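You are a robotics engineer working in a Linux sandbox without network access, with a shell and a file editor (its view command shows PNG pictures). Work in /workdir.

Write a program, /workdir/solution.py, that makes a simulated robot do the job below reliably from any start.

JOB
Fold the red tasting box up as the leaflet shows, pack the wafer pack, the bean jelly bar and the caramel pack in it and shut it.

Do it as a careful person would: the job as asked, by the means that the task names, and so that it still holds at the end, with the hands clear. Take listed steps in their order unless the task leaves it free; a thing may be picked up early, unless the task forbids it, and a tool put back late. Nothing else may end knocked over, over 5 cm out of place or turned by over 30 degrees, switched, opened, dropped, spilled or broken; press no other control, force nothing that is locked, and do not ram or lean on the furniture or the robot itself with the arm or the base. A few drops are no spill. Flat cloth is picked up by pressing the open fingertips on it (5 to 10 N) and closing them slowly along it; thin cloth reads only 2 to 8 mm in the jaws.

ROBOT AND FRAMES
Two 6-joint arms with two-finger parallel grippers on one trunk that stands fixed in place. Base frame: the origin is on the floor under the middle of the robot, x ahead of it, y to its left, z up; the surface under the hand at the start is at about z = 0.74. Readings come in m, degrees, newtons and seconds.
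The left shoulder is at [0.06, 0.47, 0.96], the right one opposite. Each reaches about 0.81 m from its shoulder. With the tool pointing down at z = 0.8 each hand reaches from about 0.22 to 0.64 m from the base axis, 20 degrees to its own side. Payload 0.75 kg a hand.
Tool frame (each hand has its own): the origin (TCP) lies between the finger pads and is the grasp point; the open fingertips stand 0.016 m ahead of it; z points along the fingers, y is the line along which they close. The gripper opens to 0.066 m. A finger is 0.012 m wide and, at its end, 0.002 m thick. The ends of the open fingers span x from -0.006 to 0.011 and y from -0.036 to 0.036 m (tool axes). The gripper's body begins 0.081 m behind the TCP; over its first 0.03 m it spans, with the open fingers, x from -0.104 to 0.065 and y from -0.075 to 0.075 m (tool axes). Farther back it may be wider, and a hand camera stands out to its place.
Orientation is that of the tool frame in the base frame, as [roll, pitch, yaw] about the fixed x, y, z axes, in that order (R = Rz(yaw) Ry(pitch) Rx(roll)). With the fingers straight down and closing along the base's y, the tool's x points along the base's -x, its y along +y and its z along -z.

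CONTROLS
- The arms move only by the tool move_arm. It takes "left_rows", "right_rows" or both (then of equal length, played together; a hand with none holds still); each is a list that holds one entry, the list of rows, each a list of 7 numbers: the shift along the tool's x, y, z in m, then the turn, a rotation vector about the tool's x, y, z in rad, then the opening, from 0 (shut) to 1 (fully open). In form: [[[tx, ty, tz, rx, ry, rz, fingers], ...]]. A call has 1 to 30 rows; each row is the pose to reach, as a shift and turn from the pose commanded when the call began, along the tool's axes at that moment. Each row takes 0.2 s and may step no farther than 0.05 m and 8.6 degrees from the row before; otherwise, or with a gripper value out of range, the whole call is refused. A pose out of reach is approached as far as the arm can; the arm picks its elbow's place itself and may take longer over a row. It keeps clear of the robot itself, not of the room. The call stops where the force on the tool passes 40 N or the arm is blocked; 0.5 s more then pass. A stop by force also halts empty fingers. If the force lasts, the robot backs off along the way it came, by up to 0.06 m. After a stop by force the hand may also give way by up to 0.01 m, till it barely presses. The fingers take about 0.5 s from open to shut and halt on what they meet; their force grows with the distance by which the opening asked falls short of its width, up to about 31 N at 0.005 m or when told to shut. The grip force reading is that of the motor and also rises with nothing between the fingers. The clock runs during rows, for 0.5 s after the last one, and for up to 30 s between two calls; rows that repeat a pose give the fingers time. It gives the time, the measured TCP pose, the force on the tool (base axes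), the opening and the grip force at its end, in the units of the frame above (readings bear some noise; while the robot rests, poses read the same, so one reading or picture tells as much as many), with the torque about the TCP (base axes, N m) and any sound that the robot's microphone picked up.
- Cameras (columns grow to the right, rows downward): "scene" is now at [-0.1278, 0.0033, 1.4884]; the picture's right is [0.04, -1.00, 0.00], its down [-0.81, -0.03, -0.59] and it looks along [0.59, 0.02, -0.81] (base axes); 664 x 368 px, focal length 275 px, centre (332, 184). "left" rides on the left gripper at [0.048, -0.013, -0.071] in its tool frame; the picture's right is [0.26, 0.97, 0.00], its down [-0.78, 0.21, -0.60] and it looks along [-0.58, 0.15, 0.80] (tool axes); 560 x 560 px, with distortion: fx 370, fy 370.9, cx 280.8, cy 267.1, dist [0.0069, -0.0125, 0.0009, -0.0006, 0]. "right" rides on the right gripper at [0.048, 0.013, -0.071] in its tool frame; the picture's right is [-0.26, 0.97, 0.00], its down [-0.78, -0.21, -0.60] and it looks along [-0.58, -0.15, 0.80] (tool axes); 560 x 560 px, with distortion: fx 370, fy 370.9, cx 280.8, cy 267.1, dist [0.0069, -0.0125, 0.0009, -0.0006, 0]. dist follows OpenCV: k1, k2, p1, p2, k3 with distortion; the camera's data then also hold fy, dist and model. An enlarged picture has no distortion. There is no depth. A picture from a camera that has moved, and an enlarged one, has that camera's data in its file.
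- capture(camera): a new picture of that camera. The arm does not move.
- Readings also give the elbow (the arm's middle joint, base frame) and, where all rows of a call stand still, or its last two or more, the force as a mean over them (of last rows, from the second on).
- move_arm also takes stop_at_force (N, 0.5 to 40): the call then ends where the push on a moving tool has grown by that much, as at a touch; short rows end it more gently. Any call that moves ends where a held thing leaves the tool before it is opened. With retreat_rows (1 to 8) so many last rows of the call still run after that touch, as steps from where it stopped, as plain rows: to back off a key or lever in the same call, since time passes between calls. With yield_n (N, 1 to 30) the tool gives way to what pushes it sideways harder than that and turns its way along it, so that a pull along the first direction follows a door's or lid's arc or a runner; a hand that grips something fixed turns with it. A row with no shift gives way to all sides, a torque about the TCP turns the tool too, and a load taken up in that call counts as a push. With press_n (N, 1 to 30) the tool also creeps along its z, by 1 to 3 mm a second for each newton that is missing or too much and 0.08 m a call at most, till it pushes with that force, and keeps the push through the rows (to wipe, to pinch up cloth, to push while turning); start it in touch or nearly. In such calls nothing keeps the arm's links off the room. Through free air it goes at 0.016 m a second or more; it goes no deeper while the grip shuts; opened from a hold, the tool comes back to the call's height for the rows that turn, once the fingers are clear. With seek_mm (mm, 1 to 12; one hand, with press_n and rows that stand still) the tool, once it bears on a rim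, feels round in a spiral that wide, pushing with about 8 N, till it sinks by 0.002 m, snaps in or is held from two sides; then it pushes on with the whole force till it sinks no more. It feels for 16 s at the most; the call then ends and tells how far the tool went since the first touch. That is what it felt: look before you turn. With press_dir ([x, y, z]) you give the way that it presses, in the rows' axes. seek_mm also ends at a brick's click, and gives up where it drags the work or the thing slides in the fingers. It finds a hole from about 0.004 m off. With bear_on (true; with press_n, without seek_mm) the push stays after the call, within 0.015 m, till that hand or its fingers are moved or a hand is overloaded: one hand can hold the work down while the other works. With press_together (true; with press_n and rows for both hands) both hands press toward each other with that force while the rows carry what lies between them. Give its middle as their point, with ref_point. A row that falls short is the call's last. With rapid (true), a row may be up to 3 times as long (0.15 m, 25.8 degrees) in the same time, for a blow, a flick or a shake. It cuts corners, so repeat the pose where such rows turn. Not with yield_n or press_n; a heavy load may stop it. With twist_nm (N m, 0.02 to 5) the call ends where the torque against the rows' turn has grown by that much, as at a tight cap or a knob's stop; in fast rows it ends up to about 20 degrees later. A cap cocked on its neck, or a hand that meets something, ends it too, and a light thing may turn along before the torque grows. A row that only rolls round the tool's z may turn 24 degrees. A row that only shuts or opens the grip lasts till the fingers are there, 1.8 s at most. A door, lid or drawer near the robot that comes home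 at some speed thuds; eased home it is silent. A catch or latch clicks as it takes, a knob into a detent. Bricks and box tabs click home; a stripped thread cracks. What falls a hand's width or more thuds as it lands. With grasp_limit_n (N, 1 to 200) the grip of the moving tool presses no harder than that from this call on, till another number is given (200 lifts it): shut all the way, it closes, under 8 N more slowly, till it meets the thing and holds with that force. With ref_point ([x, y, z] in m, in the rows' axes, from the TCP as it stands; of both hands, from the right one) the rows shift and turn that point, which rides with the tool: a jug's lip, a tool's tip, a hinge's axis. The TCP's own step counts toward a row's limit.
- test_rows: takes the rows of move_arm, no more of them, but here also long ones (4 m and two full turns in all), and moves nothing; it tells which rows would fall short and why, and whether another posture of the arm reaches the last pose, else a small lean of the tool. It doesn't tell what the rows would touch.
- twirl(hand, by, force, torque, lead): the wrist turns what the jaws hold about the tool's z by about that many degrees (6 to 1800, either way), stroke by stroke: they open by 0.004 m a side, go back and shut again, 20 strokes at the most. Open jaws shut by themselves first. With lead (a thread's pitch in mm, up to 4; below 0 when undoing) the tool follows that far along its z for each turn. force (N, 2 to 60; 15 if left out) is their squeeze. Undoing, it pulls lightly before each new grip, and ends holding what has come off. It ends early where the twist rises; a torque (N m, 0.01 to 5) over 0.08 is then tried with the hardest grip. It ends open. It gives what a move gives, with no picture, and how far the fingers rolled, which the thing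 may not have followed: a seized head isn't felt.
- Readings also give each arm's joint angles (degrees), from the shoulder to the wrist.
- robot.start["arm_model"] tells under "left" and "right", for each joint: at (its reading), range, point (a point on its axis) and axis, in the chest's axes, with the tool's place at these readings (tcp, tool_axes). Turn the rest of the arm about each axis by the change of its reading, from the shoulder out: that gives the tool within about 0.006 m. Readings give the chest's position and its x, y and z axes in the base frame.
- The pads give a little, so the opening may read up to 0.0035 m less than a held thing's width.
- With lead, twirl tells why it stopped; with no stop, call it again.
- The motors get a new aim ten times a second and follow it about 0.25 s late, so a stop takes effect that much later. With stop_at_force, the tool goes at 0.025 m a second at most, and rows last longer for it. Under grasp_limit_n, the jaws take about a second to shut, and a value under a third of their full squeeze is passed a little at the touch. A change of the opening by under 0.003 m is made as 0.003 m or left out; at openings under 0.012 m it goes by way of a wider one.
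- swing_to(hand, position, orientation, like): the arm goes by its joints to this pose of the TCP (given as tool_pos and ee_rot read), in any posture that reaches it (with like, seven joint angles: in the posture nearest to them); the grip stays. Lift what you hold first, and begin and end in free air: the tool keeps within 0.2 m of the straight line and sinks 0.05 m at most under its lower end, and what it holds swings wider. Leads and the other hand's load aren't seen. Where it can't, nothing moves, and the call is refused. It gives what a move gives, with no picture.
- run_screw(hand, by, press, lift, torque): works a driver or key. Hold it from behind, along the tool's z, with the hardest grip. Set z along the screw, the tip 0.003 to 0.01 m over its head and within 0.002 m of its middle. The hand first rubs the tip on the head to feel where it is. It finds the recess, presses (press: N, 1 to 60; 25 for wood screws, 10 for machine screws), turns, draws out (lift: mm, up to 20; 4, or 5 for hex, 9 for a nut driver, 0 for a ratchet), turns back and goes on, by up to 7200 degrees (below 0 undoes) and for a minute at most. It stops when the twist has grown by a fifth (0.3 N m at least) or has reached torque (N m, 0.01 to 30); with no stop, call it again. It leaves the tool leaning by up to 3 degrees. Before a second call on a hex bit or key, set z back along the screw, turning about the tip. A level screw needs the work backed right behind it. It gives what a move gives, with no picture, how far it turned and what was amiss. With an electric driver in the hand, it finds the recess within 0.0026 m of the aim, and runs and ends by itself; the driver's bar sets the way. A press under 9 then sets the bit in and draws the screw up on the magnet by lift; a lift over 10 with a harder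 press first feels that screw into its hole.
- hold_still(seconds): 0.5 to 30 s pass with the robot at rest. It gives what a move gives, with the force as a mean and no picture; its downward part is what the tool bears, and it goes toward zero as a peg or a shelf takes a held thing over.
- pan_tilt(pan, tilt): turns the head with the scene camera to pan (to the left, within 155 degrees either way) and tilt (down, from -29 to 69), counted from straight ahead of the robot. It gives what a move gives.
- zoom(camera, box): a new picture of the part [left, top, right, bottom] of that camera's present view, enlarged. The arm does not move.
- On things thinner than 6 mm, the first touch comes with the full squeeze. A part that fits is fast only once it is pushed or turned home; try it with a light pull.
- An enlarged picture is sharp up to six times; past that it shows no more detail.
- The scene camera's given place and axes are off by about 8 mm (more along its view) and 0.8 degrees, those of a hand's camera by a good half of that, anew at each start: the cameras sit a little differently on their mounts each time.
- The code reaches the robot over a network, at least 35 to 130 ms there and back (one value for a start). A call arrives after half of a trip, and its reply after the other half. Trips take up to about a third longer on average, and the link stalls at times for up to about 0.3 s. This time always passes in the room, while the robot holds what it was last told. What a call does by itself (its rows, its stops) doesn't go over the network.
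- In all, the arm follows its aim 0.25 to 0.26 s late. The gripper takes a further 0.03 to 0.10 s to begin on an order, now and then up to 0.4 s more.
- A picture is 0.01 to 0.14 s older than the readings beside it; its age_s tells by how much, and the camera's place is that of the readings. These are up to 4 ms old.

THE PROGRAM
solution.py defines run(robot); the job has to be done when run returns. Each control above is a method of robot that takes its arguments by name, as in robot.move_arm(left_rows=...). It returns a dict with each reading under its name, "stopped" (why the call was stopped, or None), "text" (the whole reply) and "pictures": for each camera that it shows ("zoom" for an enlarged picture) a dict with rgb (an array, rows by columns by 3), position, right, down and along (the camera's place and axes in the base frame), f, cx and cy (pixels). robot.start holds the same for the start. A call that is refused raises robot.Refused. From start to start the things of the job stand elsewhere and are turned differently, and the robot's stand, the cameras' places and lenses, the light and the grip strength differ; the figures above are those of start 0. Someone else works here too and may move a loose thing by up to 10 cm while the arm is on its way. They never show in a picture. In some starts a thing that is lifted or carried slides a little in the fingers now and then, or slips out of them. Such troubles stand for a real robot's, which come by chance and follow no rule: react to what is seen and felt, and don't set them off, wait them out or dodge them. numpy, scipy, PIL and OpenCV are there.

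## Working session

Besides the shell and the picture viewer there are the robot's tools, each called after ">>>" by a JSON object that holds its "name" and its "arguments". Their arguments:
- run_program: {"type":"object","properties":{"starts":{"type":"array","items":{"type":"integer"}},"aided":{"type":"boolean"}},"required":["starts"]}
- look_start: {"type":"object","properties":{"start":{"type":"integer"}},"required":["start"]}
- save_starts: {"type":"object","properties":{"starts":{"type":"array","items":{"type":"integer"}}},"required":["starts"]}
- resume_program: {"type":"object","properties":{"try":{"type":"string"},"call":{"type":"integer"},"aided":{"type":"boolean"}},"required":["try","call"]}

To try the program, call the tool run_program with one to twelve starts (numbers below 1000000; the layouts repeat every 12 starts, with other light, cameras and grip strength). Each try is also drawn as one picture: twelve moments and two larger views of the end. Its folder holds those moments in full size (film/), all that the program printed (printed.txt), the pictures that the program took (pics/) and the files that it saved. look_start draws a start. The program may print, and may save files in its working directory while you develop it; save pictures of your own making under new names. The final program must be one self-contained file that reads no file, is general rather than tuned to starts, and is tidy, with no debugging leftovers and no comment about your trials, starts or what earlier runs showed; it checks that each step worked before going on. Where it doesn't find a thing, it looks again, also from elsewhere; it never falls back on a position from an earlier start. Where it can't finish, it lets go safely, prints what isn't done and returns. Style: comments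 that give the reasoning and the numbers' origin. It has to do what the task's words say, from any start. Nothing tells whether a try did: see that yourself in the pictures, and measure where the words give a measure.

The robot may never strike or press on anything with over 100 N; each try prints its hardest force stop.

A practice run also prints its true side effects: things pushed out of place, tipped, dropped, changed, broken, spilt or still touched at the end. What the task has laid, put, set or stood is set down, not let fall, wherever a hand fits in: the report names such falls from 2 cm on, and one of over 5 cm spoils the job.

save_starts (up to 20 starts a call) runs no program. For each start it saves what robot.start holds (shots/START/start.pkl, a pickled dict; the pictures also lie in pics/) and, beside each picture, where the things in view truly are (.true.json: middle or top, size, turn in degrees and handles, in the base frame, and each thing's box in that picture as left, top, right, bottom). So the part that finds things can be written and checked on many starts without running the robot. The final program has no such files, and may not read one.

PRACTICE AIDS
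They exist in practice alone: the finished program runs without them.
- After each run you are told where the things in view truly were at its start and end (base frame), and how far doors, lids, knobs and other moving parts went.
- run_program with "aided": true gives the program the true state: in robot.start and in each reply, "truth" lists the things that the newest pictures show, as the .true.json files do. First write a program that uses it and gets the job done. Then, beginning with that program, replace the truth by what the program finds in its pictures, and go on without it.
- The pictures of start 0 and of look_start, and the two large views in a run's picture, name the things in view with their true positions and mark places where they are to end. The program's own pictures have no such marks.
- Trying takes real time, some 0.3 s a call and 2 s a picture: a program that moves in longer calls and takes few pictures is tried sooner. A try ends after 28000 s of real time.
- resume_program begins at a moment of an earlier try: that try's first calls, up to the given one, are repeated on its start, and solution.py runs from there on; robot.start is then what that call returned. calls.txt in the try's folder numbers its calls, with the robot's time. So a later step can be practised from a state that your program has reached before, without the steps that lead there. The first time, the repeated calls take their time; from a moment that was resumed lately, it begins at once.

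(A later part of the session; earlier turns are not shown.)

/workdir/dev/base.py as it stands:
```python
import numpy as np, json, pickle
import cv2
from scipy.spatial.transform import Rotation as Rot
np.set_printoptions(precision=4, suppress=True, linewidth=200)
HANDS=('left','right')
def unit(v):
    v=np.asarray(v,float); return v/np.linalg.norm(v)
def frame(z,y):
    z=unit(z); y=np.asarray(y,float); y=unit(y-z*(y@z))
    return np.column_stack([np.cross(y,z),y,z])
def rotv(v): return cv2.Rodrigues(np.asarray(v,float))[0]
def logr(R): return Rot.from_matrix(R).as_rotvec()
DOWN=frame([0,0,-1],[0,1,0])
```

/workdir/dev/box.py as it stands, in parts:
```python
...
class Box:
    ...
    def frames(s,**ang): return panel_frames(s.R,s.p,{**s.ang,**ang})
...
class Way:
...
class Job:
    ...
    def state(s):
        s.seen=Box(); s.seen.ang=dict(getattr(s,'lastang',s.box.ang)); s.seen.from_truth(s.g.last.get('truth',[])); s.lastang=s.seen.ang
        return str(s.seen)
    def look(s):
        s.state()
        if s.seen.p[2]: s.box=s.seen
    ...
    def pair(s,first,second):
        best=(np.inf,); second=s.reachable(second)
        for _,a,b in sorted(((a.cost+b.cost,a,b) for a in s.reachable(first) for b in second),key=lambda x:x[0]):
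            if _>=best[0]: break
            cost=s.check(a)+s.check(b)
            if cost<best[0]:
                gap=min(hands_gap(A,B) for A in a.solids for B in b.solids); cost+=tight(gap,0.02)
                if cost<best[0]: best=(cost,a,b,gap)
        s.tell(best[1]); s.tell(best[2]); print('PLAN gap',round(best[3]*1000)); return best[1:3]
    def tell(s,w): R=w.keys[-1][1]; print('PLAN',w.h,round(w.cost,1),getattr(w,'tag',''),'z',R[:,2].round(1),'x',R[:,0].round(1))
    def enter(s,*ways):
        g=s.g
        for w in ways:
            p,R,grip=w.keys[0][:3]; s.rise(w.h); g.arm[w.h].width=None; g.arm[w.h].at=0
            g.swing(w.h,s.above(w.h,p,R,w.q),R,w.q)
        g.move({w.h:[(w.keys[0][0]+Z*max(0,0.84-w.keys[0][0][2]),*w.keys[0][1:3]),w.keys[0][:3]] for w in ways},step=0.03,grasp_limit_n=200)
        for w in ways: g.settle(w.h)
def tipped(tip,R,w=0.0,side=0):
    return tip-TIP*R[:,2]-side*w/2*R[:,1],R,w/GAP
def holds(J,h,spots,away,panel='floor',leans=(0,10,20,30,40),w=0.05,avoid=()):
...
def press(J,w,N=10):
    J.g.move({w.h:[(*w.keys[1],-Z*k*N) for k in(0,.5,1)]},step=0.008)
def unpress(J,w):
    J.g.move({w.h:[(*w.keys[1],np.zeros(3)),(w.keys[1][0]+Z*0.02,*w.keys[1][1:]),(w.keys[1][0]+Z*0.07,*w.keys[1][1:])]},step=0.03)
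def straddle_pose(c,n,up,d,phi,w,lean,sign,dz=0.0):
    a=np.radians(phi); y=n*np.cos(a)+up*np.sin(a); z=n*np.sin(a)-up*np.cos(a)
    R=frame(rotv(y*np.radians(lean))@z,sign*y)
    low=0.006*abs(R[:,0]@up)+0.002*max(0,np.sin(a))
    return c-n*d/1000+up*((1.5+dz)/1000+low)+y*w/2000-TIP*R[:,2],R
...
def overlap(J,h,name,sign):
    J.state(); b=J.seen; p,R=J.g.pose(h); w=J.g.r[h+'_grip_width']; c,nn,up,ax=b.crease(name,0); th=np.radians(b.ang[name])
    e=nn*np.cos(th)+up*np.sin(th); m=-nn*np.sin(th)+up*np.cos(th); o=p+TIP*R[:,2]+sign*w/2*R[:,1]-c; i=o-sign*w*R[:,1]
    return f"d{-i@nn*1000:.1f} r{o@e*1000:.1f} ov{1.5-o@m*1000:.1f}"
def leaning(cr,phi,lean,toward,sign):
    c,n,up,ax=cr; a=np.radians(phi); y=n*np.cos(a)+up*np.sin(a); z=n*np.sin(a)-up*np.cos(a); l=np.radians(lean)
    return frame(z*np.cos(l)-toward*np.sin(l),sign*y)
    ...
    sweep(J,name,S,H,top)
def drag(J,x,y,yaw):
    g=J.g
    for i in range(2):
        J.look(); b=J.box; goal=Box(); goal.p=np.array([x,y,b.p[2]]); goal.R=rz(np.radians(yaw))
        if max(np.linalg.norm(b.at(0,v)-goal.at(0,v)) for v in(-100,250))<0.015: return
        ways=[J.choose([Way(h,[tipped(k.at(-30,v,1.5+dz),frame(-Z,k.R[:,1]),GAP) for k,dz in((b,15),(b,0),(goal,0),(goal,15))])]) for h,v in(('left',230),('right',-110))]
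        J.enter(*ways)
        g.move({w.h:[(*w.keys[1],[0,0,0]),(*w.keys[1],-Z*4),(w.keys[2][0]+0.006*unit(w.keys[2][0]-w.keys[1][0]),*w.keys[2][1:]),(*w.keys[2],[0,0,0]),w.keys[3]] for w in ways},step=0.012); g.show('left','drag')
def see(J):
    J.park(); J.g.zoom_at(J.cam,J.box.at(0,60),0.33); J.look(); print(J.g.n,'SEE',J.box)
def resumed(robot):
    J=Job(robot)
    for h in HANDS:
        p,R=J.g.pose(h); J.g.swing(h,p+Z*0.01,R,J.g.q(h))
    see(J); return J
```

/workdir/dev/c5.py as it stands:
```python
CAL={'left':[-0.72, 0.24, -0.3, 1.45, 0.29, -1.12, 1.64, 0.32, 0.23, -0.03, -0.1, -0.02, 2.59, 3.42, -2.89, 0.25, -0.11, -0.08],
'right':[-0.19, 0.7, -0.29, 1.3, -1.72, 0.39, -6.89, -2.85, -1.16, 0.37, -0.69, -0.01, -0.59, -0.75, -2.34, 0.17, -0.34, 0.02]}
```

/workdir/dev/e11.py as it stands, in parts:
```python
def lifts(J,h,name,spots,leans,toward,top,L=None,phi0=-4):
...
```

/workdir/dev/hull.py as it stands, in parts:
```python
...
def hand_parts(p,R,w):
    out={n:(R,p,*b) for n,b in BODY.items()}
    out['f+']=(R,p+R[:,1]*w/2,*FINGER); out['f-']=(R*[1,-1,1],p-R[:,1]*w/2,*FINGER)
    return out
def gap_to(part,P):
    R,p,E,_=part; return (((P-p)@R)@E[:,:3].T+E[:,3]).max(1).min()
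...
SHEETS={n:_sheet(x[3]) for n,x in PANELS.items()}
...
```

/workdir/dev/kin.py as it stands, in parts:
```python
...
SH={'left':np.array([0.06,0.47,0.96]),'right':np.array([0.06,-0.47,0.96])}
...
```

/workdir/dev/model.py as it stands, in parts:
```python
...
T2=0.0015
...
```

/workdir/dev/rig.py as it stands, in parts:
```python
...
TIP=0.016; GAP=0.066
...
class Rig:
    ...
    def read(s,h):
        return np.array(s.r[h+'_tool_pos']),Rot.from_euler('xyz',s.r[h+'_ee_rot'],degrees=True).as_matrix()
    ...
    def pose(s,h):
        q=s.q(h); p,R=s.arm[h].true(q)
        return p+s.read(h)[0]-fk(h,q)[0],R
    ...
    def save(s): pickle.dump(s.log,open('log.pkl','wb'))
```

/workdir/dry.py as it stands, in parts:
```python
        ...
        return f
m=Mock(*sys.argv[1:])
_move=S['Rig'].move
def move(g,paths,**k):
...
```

```bash
cd /workdir
cat > dev/e12.py <<'E'
def raises(J,h,name,edge,share,top):
    ways=[]; b=J.box
    for sign in (1,-1):
        def at(t,out=0,rise=0,sign=sign):
            Rf,pf=b.frames(**{k:t*x for k,x in share.items()})[name]; n=Rf[:,1]*np.sign(edge); up=Rf[:,2]
            R=leaning((None,n,up,None),-3,0,Z,sign)
            return tipped(pf+Rf@np.array([0,edge,-1.5+rise])/1000+n*out/1000,R,0.045,sign),n,up
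        ways.append(Way(h,[at(0,4,8)[0],at(0)[0],at(top)[0]],at=at,sign=sign))
    return ways
def run(robot):
    J=resumed(robot); g=J.g; U,V=J.box.R[:,0],J.box.R[:,1]
    try:
      for h,o,name,edge,share,tops,N in(('left','right','flap',324,dict(back=1,lid=0.7,flap=0.15),(1,2,4,7,11,16,22,28),5),('right','left','inner',-183.8,dict(front=1,rim=0.45,inner=0.4),(2,4,7,11,16,22,28),6)):
        S,H=J.pair(raises(J,h,name,edge,share,tops[-1]),holds(J,o,[(0,0),(0,-40*np.sign(edge))],-V*np.sign(edge),avoid=[{'near':J.box.frames()['near']}]))
        J.enter(H,S); press(J,H,14); g.arm[S.h].at=S.sign; _,n,up=S.at(0)
        def show(t):
            J.state(); p,R=g.pose(S.h); tip=p+TIP*R[:,2]+S.sign*g.r[S.h+'_grip_width']/2*R[:,1]; Rf,pf=J.seen.frames()[name]; x=(tip-pf)@Rf*1000
            print(t,'r%.1f ov%.1f'%(abs(x[1])-abs(edge),1.5-x[2]),'f',g.r[S.h+'_gripper_force'],*['%.1f'%J.seen.ang[k] for k in share],'t%.1f'%g.r['t'])
        g.move({S.h:[(*S.at(0,4,3)[0],np.zeros(3)),(*S.at(0,3)[0],-3*Z),(*S.at(0)[0],-2*Z-2*n),(*S.at(0)[0],-2*Z-N*n)]},step=0.01); show('push')
        for t in tops:
            k,n,up=S.at(t); g.move({S.h:[(*k,-N*n+0.5*up)]},turn=7); show(t)
        g.move({S.h:[S.at(x)[0] for x in np.linspace(t,8,4)[1:]]+[(*S.at(8,8)[0],np.zeros(3)),S.at(8,10,30)[0]]}); show('down'); unpress(J,H); see(J)
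    finally: g.save()
E
./mk box.py c5.py e12.py && python3 dry.py 5 026 24
```

```text
PLAN left 1.6  z [ 0.   0.8 -0.7] x [-1.  0.  0.]
PLAN right 3.3 (0, 0, 20) z [ 0.   0.3 -0.9] x [-0.  -0.9 -0.3]
PLAN gap 24
tight {}
left min [-47. -23.  74.  -9.  36. -48.] max [  1.  38. 127.  29. 102.   1.]
right min [  6. -21.  60.  -2.  50. -49.] max [ 50.  55. 125.  16.  78.   5.]Traceback (most recent call last):
  File "/workdir/dry.py", line 59, in <module>
    with contextlib.redirect_stdout(buf): S['run'](m)
                                          ~~~~~~~~^^^
  File "solution.py", line 461, in run
    S,H=J.pair(raises(J,h,name,edge,share,tops[-1]),holds(J,o,[(0,0),(0,-40*np.sign(edge))],-V*np.sign(edge),avoid=[{'near':J.box.frames()['near']}]))
        ~~~~~~^^^^^^^^^^^^^^^^^^^^^^^^^^^^^^^^^^^^^^^^^^^^^^^^^^^^^^^^^^^^^^^^^^^^^^^^^^^^^^^^^^^^^^^^^^^^^^^^^^^^^^^^^^^^^^^^^^^^^^^^^^^^^^^^^^^^^^^^
  File "solution.py", line 321, in pair
    for _,a,b in sorted(((a.cost+b.cost,a,b) for a in s.reachable(first) for b in second),key=lambda x:x[0]):
                                                      ~~~~~~~~~~~^^^^^^^
  File "solution.py", line 304, in reachable
    if not out: raise ValueError('no way to reach')
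                ^^^^^^^^^^^^^^^^^^^^^^^^^^^^^^^^^^^
ValueError: no way to reach
```

```bash
cd /workdir; python3 - <<'E'
s=open('dev/e12.py').read()
s=s.replace("R=leaning((None,n,up,None),-3,0,Z,sign)","slope=np.degrees(np.arcsin(n[2])); R=leaning((None,n,up,None),-3-max(0,slope-20)*0.7,0,Z,sign)")
open('dev/e12.py','w').write(s)
E
./mk box.py c5.py e12.py && python3 dry.py 5 026 24
```

```text
PLAN left 1.2  z [ 0.   0.4 -0.9] x [-1.  0.  0.]
PLAN right 2.0 (0, 0, 10) z [ 0.   0.2 -1. ] x [-0.  -1.  -0.2]
PLAN gap 33
PLAN right 1.4  z [-0.  -0.4 -0.9] x [-1.  0.  0.]
PLAN left 6.8 (0, np.float64(40.0), 20) z [-0.  -0.3 -0.9] x [-0.  -0.9  0.3]
PLAN gap 29
tight {}
left min [ -43.  -23.   83.  -25.   36. -121.] max [  1.  44. 127.  16.  86.   1.]
right min [  6. -21.  43. -14.  49. -40.] max [ 53.  61. 125.   6.  95.  55.]
dry ok
```

>>> {"name": "resume_program", "arguments": {"try": "026_start5", "call": 47, "aided": true}}

```text
start 5: the program ran to its end; ended at 124 s after 45 calls; force stops 0; side effects: none; picture: runs/031_start5/film.png
truly, at the start (base frame, m): red tasting box middle [0.399, 0.015, 0.741], turned -6.0 degrees; wafer pack middle [0.604, -0.246, 0.75], turned 32.0 degrees; red tasting box inside top [0.399, 0.017, 0.743], turned -6.0 degrees; bean jelly bar middle [0.367, -0.227, 0.75], turned -24.0 degrees; caramel pack middle [0.348, 0.454, 0.749], turned -6.0 degrees; red tasting box inner wall middle [0.383, -0.146, 0.741], turned to 0.0 degrees (shut 90.0, open 0.0); red tasting box wall top middle [0.385, -0.118, 0.741], turned to -0.0 degrees (shut 90.0, open 0.0); red tasting box front wall middle [0.388, -0.091, 0.741], turned to -0.0 degrees (shut 90.0, open 0.0); red tasting box left front ear middle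 [0.273, -0.08, 0.741], turned to -0.0 degrees (shut 90.0, open 0.0); red tasting box right front ear middle [0.504, -0.104, 0.741], turned to -0.0 degrees (shut 90.0, open 0.0); red tasting box left back ear middle [0.295, 0.132, 0.741], turned to 0.0 degrees (shut 90.0, open 0.0); red tasting box back wall middle [0.41, 0.121, 0.741], turned to -0.0 degrees (shut 90.0, open 0.0); red tasting box left lid wing middle [0.316, 0.235, 0.741], turned to 0.0 degrees (shut 90.0, open 0.0); red tasting box lid middle [0.421, 0.221, 0.741], turned to 0.0 degrees (shut 90.0, open 0.0); red tasting box left side middle [0.284, 0.027, 0.741], turned to 0.0 degrees (shut 90.0, open 0.0); red tasting box right side middle [0.515, 0.003, 0.741], turned to 0.0 degrees (shut 90.0, open 0.0)
truly, at the end (base frame, m): red tasting box middle [0.411, 0.024, 0.742], turned -2.0 degrees; wafer pack middle [0.604, -0.246, 0.75], turned 32.0 degrees; red tasting box inside top [0.411, 0.025, 0.743], turned -2.0 degrees; bean jelly bar middle [0.367, -0.227, 0.75], turned -24.0 degrees; caramel pack middle [0.348, 0.454, 0.749], turned -6.0 degrees; short divider middle [0.307, -0.47, 0.762], turned -90.0 degrees; short divider middle [0.343, -0.47, 0.762], turned -90.0 degrees; short divider middle [0.379, -0.47, 0.762], turned -90.0 degrees; short divider stand middle [0.343, -0.47, 0.748], turned -90.0 degrees; red tasting box lid flap middle [0.419, 0.325, 0.769], turned to 1.1 degrees (shut 90.0, open 0.0); clear cover middle [0.52, -0.47, 0.775], turned -90.0 degrees; red tasting box left lid wing middle [0.311, 0.236, 0.754], turned to 0.1 degrees (shut 90.0, open 0.0); red tasting box lid middle [0.417, 0.23, 0.754], turned to 9.1 degrees (shut 90.0, open 0.0); long divider middle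 [0.317, -0.76, 0.762], turned -90.0 degrees; long divider middle [0.353, -0.76, 0.762], turned -90.0 degrees; long divider stand middle [0.335, -0.76, 0.748], turned -90.0 degrees
truly, parts that move: red tasting box inner wall turns from 90 (shut) to 0 (open) degrees: 0 at the start, -0.4 to 7.9 on the way, -0.4 at the end; red tasting box wall top turns from 90 (shut) to 0 (open) degrees: -0 at the start, -0.7 to 8.8 on the way, -0.7 at the end; red tasting box front wall turns from 90 (shut) to 0 (open) degrees: -0 at the start, -0 to 4.3 on the way, 0.7 at the end; red tasting box left front ear turns from 90 (shut) to 0 (open) degrees: -0 at the start, -3.7 to -0 on the way, -3.7 at the end; red tasting box right front ear turns from 90 (shut) to 0 (open) degrees: -0 at the start, -0 to 0.1 on the way, 0.1 at the end; red tasting box left back ear turns from 90 (shut) to 0 (open) degrees: 0 at the start, -3.7 to 0 on the way, -3.7 at the end; red tasting box back wall turns from 90 (shut) to 0 (open) degrees: -0 at the start, -0 to 8.3 on the way, -0 at the end; red tasting box left lid wing turns from 90 (shut) to 0 (open) degrees: 0 at the start, 0 to 0.1 on the way, 0.1 at the end
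6 SEE 408,19,-1.5 
PLAN left 1.2  z [ 0.   0.4 -0.9] x [-1.  0.  0.]
PLAN right 2.0 (0, 0, 10) z [ 0.   0.2 -1. ] x [-0.  -1.  -0.2]
PLAN gap 33
push r-0.5 ov2.6 f 5.2 0.1 -0.1 -0.0 t81.2
1 r-0.5 ov2.9 f 3.6 0.4 0.4 0.6 t82.0
2 r-0.5 ov2.7 f 4.0 1.0 1.8 0.6 t82.8
4 r-0.5 ov2.6 f 5.0 2.0 4.5 0.6 t83.7
7 r-0.4 ov2.0 f 4.1 3.7 8.2 1.1 t84.5
11 r-0.5 ov2.4 f 4.2 6.2 13.3 2.4 t85.5
16 r-0.2 ov2.0 f 3.6 8.3 20.8 3.2 t86.5
22 r0.1 ov1.8 f 2.2 7.6 34.4 3.2 t87.5
28 r-55.9 ov-144.1 f 0.1 0.0 8.3 3.2 t88.7
down r7.1 ov-53.7 f 0.1 0.0 8.3 1.1 t91.2
26 SEE 410,23,-2.0 near=72 near_b=-4 near_f=-4 lid=9
PLAN right 1.4  z [-0.  -0.4 -0.9] x [-1.  0.  0.]
PLAN left 6.8 (0, np.float64(40.0), 20) z [-0.  -0.3 -0.9] x [-0.  -0.9  0.3]
PLAN gap 29
push r-0.0 ov2.4 f 5.7 0.0 -0.1 0.1 t107.5
2 r-0.0 ov2.6 f 4.3 1.1 0.9 0.9 t108.3
4 r-0.1 ov2.4 f 4.0 1.2 2.5 2.6 t109.2
7 r0.5 ov2.3 f 3.2 3.2 4.4 4.1 t110.0
11 r0.3 ov2.3 f 3.0 4.3 8.8 7.9 t111.0
16 r-24.8 ov-30.6 f 0.0 0.7 -0.7 -0.4 t111.9
22 r-27.0 ov-41.2 f 0.0 0.7 -0.7 -0.4 t112.7
28 r-33.6 ov-51.6 f 0.0 0.7 -0.7 -0.4 t113.5
down r5.9 ov-45.0 f 0.1 0.7 -0.7 -0.4 t115.5
45 SEE 410,23,-1.8 near=72 near_b=-4 near_f=-4 lid=9
```

```bash
cd /workdir
python3 - <<'E'
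s=open('dev/e10.py').read()
a=s.index("def run")
open('dev/e11.py','w').write(s[:a]+'''def run(robot):
    J=resumed(robot); g=J.g; U,V=J.box.R[:,0],J.box.R[:,1]; name='far'
    try:
        S,H=J.pair(lifts(J,'left',name,(50,),(20,),V,25),holds(J,'right',[(-45,10)],unit(-U-V),avoid=[{'near':J.box.frames()['near']}]))
        J.enter(H,S); press(J,H,20); g.arm[S.h].at=S.sign; sign=S.sign
        def show(t):
            o=overlap(J,S.h,name,S.sign); print(t,o.split(' ',1)[1],'f',g.r[S.h+'_gripper_force'],'th %.1f'%J.seen.ang[name],str(J.seen).split()[0])
        for phi,N in((4,6),(-3,11),(4,11)):
            J.look(); th0=J.box.ang[name]
            if th0>4: break
            S=[w for w in lifts(J,'left',name,(50,),(20,),V,25,phi0=phi) if w.sign==sign][0]; c,n,up,ax=S.cr
            g.move({S.h:[(*S.at(th0,th0,4,3),np.zeros(3)),(*S.at(th0,th0,3),-4*Z),(*S.at(th0,th0,0),-3*Z-2*n),(*S.at(th0,th0,0),-3*Z-N*n)]},step=0.01); show(f'phi{phi} N{N}')
            def F(t): a=np.radians(t); return -N*(n*np.cos(a)+up*np.sin(a))+3*min(1,(t-th0)/12)*(up*np.cos(a)-n*np.sin(a))
            for t in (6,12,18,24,30):
                g.move({S.h:[(*S.at(t,th0),F(t))]},turn=7); show(t)
                if J.seen.ang[name]<t/4: break
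            g.move({S.h:[(*S.at(t,th0),F(t)/2) for t in np.linspace(t,th0+8,3)[1:]]+[(*S.at(th0+5,th0,5,3),np.zeros(3))]},turn=7); show('down')
    finally: g.save()
''')
E
./mk box.py c5.py e11.py && python3 dry.py 5 026 24
```

```text
PLAN left 15.5 (50, 20) z [ 0.3 -0.4 -0.9] x [-0.1 -0.9  0.3]
PLAN right 2.6 (-45, 10, 20) z [ 0.2  0.2 -0.9] x [-0.7 -0.6 -0.3]
PLAN gap 19
tight {}
left min [ -41.  -23.   36.  -25.   40. -119.] max [  1.  64. 127.  -1.  76.   1.]
right min [  6. -21.  71. -10.  40.   5.] max [ 61.  51. 125.  -2.  78.  22.]
dry ok
```

>>> {"name": "resume_program", "arguments": {"try": "026_start5", "call": 47, "aided": true}}

```text
start 5: the program ran to its end; ended at 97 s after 25 calls; force stops 0; side effects: taster is still touched; picture: runs/032_start5/film.png
truly, at the start (base frame, m): red tasting box middle [0.399, 0.015, 0.741], turned -6.0 degrees; wafer pack middle [0.604, -0.246, 0.75], turned 32.0 degrees; red tasting box inside top [0.399, 0.017, 0.743], turned -6.0 degrees; bean jelly bar middle [0.367, -0.227, 0.75], turned -24.0 degrees; caramel pack middle [0.348, 0.454, 0.749], turned -6.0 degrees; red tasting box inner wall middle [0.383, -0.146, 0.741], turned to 0.0 degrees (shut 90.0, open 0.0); red tasting box wall top middle [0.385, -0.118, 0.741], turned to -0.0 degrees (shut 90.0, open 0.0); red tasting box front wall middle [0.388, -0.091, 0.741], turned to -0.0 degrees (shut 90.0, open 0.0); red tasting box left front ear middle [0.273, -0.08, 0.741], turned to -0.0 degrees (shut 90.0, open 0.0); red tasting box right front ear middle [0.504, -0.104, 0.741], turned to -0.0 degrees (shut 90.0, open 0.0); red tasting box left back ear middle [0.295, 0.132, 0.741], turned to 0.0 degrees (shut 90.0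, open 0.0); red tasting box back wall middle [0.41, 0.121, 0.741], turned to -0.0 degrees (shut 90.0, open 0.0); red tasting box left lid wing middle [0.316, 0.235, 0.741], turned to 0.0 degrees (shut 90.0, open 0.0); red tasting box lid middle [0.421, 0.221, 0.741], turned to 0.0 degrees (shut 90.0, open 0.0); red tasting box left side middle [0.284, 0.027, 0.741], turned to 0.0 degrees (shut 90.0, open 0.0); red tasting box right side middle [0.515, 0.003, 0.741], turned to 0.0 degrees (shut 90.0, open 0.0)
truly, at the end (base frame, m): red tasting box middle [0.405, 0.02, 0.741], turned 0.0 degrees; wafer pack middle [0.604, -0.246, 0.75], turned 32.0 degrees; red tasting box inside top [0.405, 0.022, 0.743], turned 0.0 degrees; bean jelly bar middle [0.367, -0.227, 0.75], turned -24.0 degrees; caramel pack middle [0.348, 0.454, 0.749], turned -6.0 degrees; red tasting box left side middle [0.304, 0.021, 0.764], turned to 68.1 degrees (shut 90.0, open 0.0); red tasting box right back ear middle [0.521, 0.125, 0.743], turned to 0.1 degrees (shut 90.0, open 0.0); red tasting box right side middle [0.521, 0.02, 0.743], turned to 3.4 degrees (shut 90.0, open 0.0); red tasting box left back ear middle [0.303, 0.127, 0.763], turned to -3.7 degrees (shut 90.0, open 0.0); red tasting box back wall middle [0.405, 0.127, 0.741], turned to 0.1 degrees (shut 90.0, open 0.0); red tasting box left front ear middle [0.302, -0.086, 0.764], turned to -3.7 degrees (shut 90.0, open 0.0); red tasting box front wall middle [0.404, -0.086, 0.742], turned to 0.0 degrees (shut 90.0, open 0.0); red tasting box wall top middle [0.404, -0.114, 0.742], turned to -0.0 degrees (shut 90.0, open 0.0); red tasting box right lid wing middle [0.512, 0.23, 0.742], turned to 0.1 degrees (shut 90.0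, open 0.0); red tasting box right front ear middle [0.52, -0.088, 0.743], turned to 0.1 degrees (shut 90.0, open 0.0); red tasting box inner wall middle [0.404, -0.141, 0.742], turned to 0.0 degrees (shut 90.0, open 0.0)
truly, parts that move: red tasting box inner wall turns from 90 (shut) to 0 (open) degrees: 0 at the start, 0 to 0 on the way, 0 at the end; red tasting box wall top turns from 90 (shut) to 0 (open) degrees: -0 at the start, -0 to -0 on the way, -0 at the end; red tasting box front wall turns from 90 (shut) to 0 (open) degrees: -0 at the start, -0 to -0 on the way, 0 at the end; red tasting box left front ear turns from 90 (shut) to 0 (open) degrees: -0 at the start, -3.7 to -0 on the way, -3.7 at the end; red tasting box right front ear turns from 90 (shut) to 0 (open) degrees: -0 at the start, -0 to 0.1 on the way, 0.1 at the end; red tasting box left back ear turns from 90 (shut) to 0 (open) degrees: 0 at the start, -3.7 to 0 on the way, -3.7 at the end; red tasting box back wall turns from 90 (shut) to 0 (open) degrees: -0 at the start, -0 to 0.1 on the way, 0.1 at the end; red tasting box left lid wing turns from 90 (shut) to 0 (open) degrees: 0 at the start, 0 to 0.1 on the way, 0.1 at the end
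6 SEE 408,19,-1.5 
PLAN left 15.5 (50, 20) z [ 0.3 -0.4 -0.9] x [-0.1 -0.9  0.3]
PLAN right 2.6 (-45, 10, 20) z [ 0.2  0.2 -0.9] x [-0.7 -0.6 -0.3]
PLAN gap 19
phi4 N6 r45.6 ov-2.8 f 0.1 th 0.1 408,20,-1.3
6 r39.6 ov-7.6 f 0.1 th 0.1 408,20,-1.4
down r56.3 ov-9.0 f 0.1 th 0.1 408,20,-1.4
phi-3 N11 r48.2 ov1.7 f 8.0 th -0.0 406,20,-0.8
6 r48.3 ov1.5 f 5.0 th 2.9 405,20,-0.4
12 r48.6 ov1.6 f 5.8 th 8.9 405,20,-0.4
18 r48.7 ov1.5 f 5.8 th 14.9 405,20,-0.4
24 r48.8 ov1.7 f 6.0 th 20.9 405,20,-0.4
30 r32.8 ov-17.3 f 0.0 th 3.8 405,20,-0.4
down r62.5 ov-7.5 f 0.1 th 3.9 405,20,-0.4
phi4 N11 r33.7 ov-0.9 f 0.0 th 0.6 405,20,-0.4
6 r25.0 ov-1.4 f 0.0 th 3.4 405,20,-0.4
12 r19.7 ov-5.8 f 0.1 th 3.4 405,20,-0.4
18 r19.1 ov-10.4 f 0.0 th 3.4 405,20,-0.4
down r59.9 ov-8.9 f 0.1 th 3.4 405,20,-0.4
```

```bash
cd /workdir
python3 - <<'E'
s=open('dev/box.py').read()
a=s.index("def straddle_pose"); b=s.index("def drag(")
new='''def leaning(n,up,phi,lean,toward,sign):
    a,l=np.radians([phi,lean]); y=n*np.cos(a)+up*np.sin(a); z=n*np.sin(a)-up*np.cos(a)
    return frame(z*np.cos(l)-toward*np.sin(l),sign*y)
# panel: outward direction in the flat blank, distance of its free edge, creases that bend
EDGE={'near':((-1,0),140.8),'far':((1,0),140.8),'near_w':((-1,0),128),'far_w':((1,0),128),'flap':((0,1),324),'inner':((0,-1),183.8)}
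OPEN=0.045
class Pad(Way):
    def __init__(s,J,h,name,along,lean,toward,sign,cost,states):
        s.box=b=J.box; s.name=name; s.lean=lean; s.toward=toward; s.sign=sign; s.tag=(along,lean)
        d,far=EDGE[name]; s.d=np.array([*d,0.]); s.edge=(s.d*far+np.abs(s.d[[1,0,2]])*along)/1000; s.n=b.R@s.d
        keys=[s.at({},out=7,rise=12),s.at({},out=7)]+[s.at(x) for x in states]
        if s.slope({})<4: keys.append(s.lift(LIFT[name]))
        Way.__init__(s,h,keys,cost)
    def place(s,ang):
        R,p=s.box.frames(**ang)[s.name]; return p+R@s.edge-T2*R[:,2],R@s.d,R[:,2]
    def slope(s,ang):
        e=s.place(ang)[1]; return (np.degrees(np.arctan2(e[2],e@s.n))+45)%360-45
    def at(s,ang,out=0,rise=0,deep=12,phi=None,w=OPEN):
        E,e,m=s.place(ang); th=s.slope(ang); phi=-6 if phi is None else phi; f=np.radians(phi)
        R=leaning(s.n,Z,phi,s.lean,s.toward,s.sign); z=s.n*np.sin(f)-Z*np.cos(f); y=s.n*np.cos(f)+Z*np.sin(f)
        low=0.740+0.005*abs(R[2,0])
        tip=E+z*min(deep/1000,(E[2]-low)/np.cos(f)) if th-phi<90 else E-e*deep/1000
        return tipped(tip+(out*y+rise*Z)/1000,R,w,s.sign)
    def lift(s,ang,out=0,rise=0):
        p,R,g=s.at({},out,rise); E0=s.place({})[0]; E=s.place(ang)[0]
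        turn=rotv(np.cross(s.n,Z)*np.radians(min(22,s.slope(ang)-s.slope({}))))
        return E+turn@(p-E0),turn@R,g
    def force(s,ang,along,across):
        _,e,m=s.place(ang); return -along*e+across*m
LIFT={'near':{'near':23},'far':{'far':23},'near_w':{'near_w':23},'far_w':{'far_w':23},'flap':{'flap':22},'inner':{'front':7,'rim':19,'inner':17}}
def pads(J,h,name,spots,leans,toward,states):
    return [Pad(J,h,name,along,lean,toward,sign,2*i+abs(lean)/3,states) for i,along in enumerate(spots) for lean in leans for sign in (1,-1)]
def between(a,b,f): return {k:a[k]+(b[k]-a[k])*f for k in b}
def sprung(ang,now): return {k:max(now[k],0.56*(x-12)) for k,x in ang.items()}
def report(J,S,t):
    g=J.g; J.state(); p,R=g.pose(S.h); tip=p+TIP*R[:,2]+S.sign*g.r[S.h+'_grip_width']/2*R[:,1]; Rf,pf=J.seen.frames()[S.name]; x=((tip-pf)@Rf-S.edge)*1000
    print(g.n,t,'r%.1f ov%.1f'%(x@S.d,1.5-x[2]),'f',g.r[S.h+'_gripper_force'],'e',*np.round((p-g.arm[S.h].goal[0])*1000).astype(int),J.seen)
def prise(J,S):
    g=J.g; top=LIFT[S.name]; now={k:J.box.ang[k] for k in top}; zero=np.zeros(3)
    for i in range(2):
        g.move({S.h:[(*S.at({},4,3),zero),(*S.at({},3),-4*Z),(*S.at({}),-3*Z-3*S.n),(*S.at({}),-3*Z-12*S.n)]},step=0.01)
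        way=[between(now,top,f) for f in(.25,.5,.75,1)]
        g.move({S.h:[(*S.lift(x),S.force(x,12,min(3,1.5*(j+1)))) for j,x in enumerate(way)]},turn=7); report(J,S,'lift')
        held=g.r[S.h+'_gripper_force']>2
        g.move({S.h:[(*S.lift(x),S.force(x,8 if held else 0,0)) for x in way[-2::-1]]+[(*S.lift(way[0],7,2),zero),S.at({},7,4)]},turn=7); report(J,S,'down')
        if held: break
    J.box.ang.update(sprung({k:x-2 for k,x in top.items()},now))
def sweep(J,S,states):
    g=J.g; now={k:J.box.ang[k] for k in states[0]}; way=[]
    g.move({S.h:[S.at({},6),(*S.at({},3),-2*Z*(S.slope({})<12)),(*S.at({}),-np.interp(S.slope({}),(10,60),(7,3))*S.n)]},step=0.01); report(J,S,'touch')
    for a,b in zip([now]+states,states):
        n=1+int(abs(S.slope(b)-S.slope(a))/11); part=[between(a,b,(j+1)/n) for j in range(n)]; way+=part
        g.move({S.h:[(*S.at(x),S.force(x,np.interp(S.slope(x),(25,70),(6,0)),3.5)) for x in part]}); report(J,S,[round(x) for x in b.values()])
    return way
def ease(J,S,way):
    rest=S.slope(sprung(way[-1],J.box.ang)); back=[x for x in way[::-1] if S.slope(x)>rest-12]
    J.g.move({S.h:[(*S.at(x),np.zeros(3)) for x in back[2:-1:2]+back[-1:]]+[S.at(back[-1],6),S.at(back[-1],6,30)]}); report(J,S,'off')
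def turn_up(J,S,H,states):
    flat=S.place({})[0][2]<0.743
    J.enter(H,S); press(J,H,20 if flat else 14); J.g.arm[S.h].at=S.sign
    if flat: prise(J,S)
    return sweep(J,S,states)
def standing(J,*states,but=()):
    return [{k:F for k,F in J.box.frames(**x).items() if k not in but and F[0][2,2]<0.97} for x in states]
def fold_side(J,name):
    U,V=J.box.R[:,0],J.box.R[:,1]; s=1 if name=='far' else -1; states=[{name:x} for x in(50,100,146)]
    avoid=[x for x in standing(J,{},states[-1]) if x]; best=None
    for h,o,k in(('left','right',1),('right','left',-1)):
        try: pair=J.pair(pads(J,h,name,(k*45,k*60),(0,10,20,30),k*V,states),[w for away in(-k*V,unit(-k*V-s*U)) for w in holds(J,o,[(-s*20,-k*25),(-s*20,-k*45)],away,avoid=avoid)])
        except ValueError: continue
        if best is None or pair[2]<best[2]: best=pair
    S,H,_=best; J.tell(S); J.tell(H)
    ease(J,S,turn_up(J,S,H,states)); unpress(J,H)
def against(R,w,frames,name,point,bite=0.0):
    F,p=frames[name]; m=F[:,2]; tip=p+F@point-m*0.02; P=SHEETS[name]@F.T+p
    for i in range(5):
        parts=hand_parts(tip-TIP*R[:,2],R,w); tip=tip+m*(min(gap_to(parts[k],P) for k in('f+','f-'))-T2)
    return tipped(tip+m*bite,R,w)
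def pegs(J,h,name,top):
    b=J.box; s=1 if name.startswith('far') else -1; k=1 if name.endswith('b') else -1; point=np.array([s*122,k*(78.2+(33 if k>0 else 37)),0])/1000
    ways=[]; a0=b.ang[name]; angles=np.linspace(a0,top,2+int((top-a0)/14))
    for lean in (0,12,24):
        for y in (b.R[:,0],b.R[:,1]):
            for sign in (1,-1):
                t=unit([*(SH[h]-b.p)[:2],0]); R=frame(-Z*np.cos(np.radians(lean))-t*np.sin(np.radians(lean)),sign*y)
                def at(a,bite=0,R=R): return against(R,0.0,b.frames(**{name:a}),name,point,bite)
                first=at(a0,-0.008)
                ways.append(Way(h,[(first[0]+Z*0.025,*first[1:]),first,at(max(a0,90)),at(top)],lean/3,at=at,angles=angles,name=name,tag=lean))
    return ways
def fold_ear(J,name,top=160):
    g=J.g; V=J.box.R[:,1]; k=1 if name.endswith('b') else -1; h,o=('left','right') if k>0 else('right','left')
    S,H,_=J.pair(pegs(J,h,name,top),holds(J,o,[(0,-k*40),(0,-k*60)],-k*V,avoid=standing(J,{}))); J.tell(S); J.tell(H)
    J.enter(H,S); press(J,H,10); F=lambda a: 1.5*J.box.frames(**{name:a})[name][0][:,2]
    g.move({h:[S.keys[1]]})
    for part in np.array_split(S.angles,3): g.move({h:[(*S.at(a),F(a)) for a in part]}); g.show(h,round(part[-1]))
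    back=[a for a in S.angles[::-1] if a>0.56*(top-12)-15]; last=S.at(back[-1],-0.004)
    g.move({h:[(*S.at(a),np.zeros(3)) for a in back[2:-1:2]]+[last,(last[0]+Z*0.04,*last[1:])]}); g.show(h,'off'); unpress(J,H)
'''
s=s[:a]+new+s[b:]
s=s.replace("s.tell(best[1]); s.tell(best[2]); print('PLAN gap',round(best[3]*1000)); return best[1:3]","print('PLAN gap',round(best[3]*1000),round(best[0])); return best[1],best[2],best[0]")
open('dev/box.py','w').write(s)
E
cat > dev/e8.py <<'E'
def run(robot):
    J=resumed(robot); g=J.g
    try:
        fold_side(J,'far'); see(J)
        if DRY: J.box.ang['far']=72
        if J.box.ang['far']>60:
            for e in ('near_b','far_b','near_f','far_f'):
                fold_ear(J,e); see(J)
                if DRY: J.box.ang['far']=72
    finally: g.save()
E
sed -i "s/^HANDS=.*/HANDS=('left','right'); DRY=False/" dev/base.py; sed -i "s/^m=Mock(\*sys.argv\[1:\])/m=Mock(*sys.argv[1:]); S['run'].__globals__['DRY']=True/" dry.py
./mk box.py c5.py e8.py && time python3 dry.py 5 026 24
```

```text
PLAN gap 29 19
PLAN gap 29 26
PLAN left 15.5 (60, 30) z [ 0.2 -0.5 -0.8] x [ 0.2  0.9 -0.5]
PLAN right 3.9 (-20, -25, 10) z [ 0.   0.2 -1. ] x [0.  1.  0.2]
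PLAN gap 19 2
PLAN left 0.8 0 z [ 0. -0. -1.] x [0. 1. 0.]
PLAN right 0.8 (0, -40, 0) z [ 0.  0. -1.] x [-0. -1. -0.]
PLAN gap 21 7
PLAN left 1.8 0 z [ 0. -0. -1.] x [-1.  0. -0.]
PLAN right 4.9 (0, -40, 20) z [ 0.   0.3 -0.9] x [0.  0.9 0.3]
PLAN gap 19 2
PLAN right 0.6 0 z [ 0.  0. -1.] x [-0. -1. -0.]
PLAN left 0.9 (0, 40, 0) z [-0. -0. -1.] x [ 0.  1. -0.]
PLAN gap 19 10
PLAN right 5.0 12 z [ 0.1  0.2 -1. ] x [-1.   0.  -0.1]
PLAN left 4.8 (0, 40, 20) z [-0.  -0.3 -0.9] x [-0.  -0.9  0.3]
tight {}
left min [ -60.  -23.   34.  -40.   31. -121.] max [  1.  62. 127.  -1.  86.  92.]
right min [  6. -21.  45.  -2.  39. -37.] max [ 63.  60. 125.  18.  83. 141.]
dry ok
real	0m2.333s
user	0m2.430s
sys	0m0.032s
```

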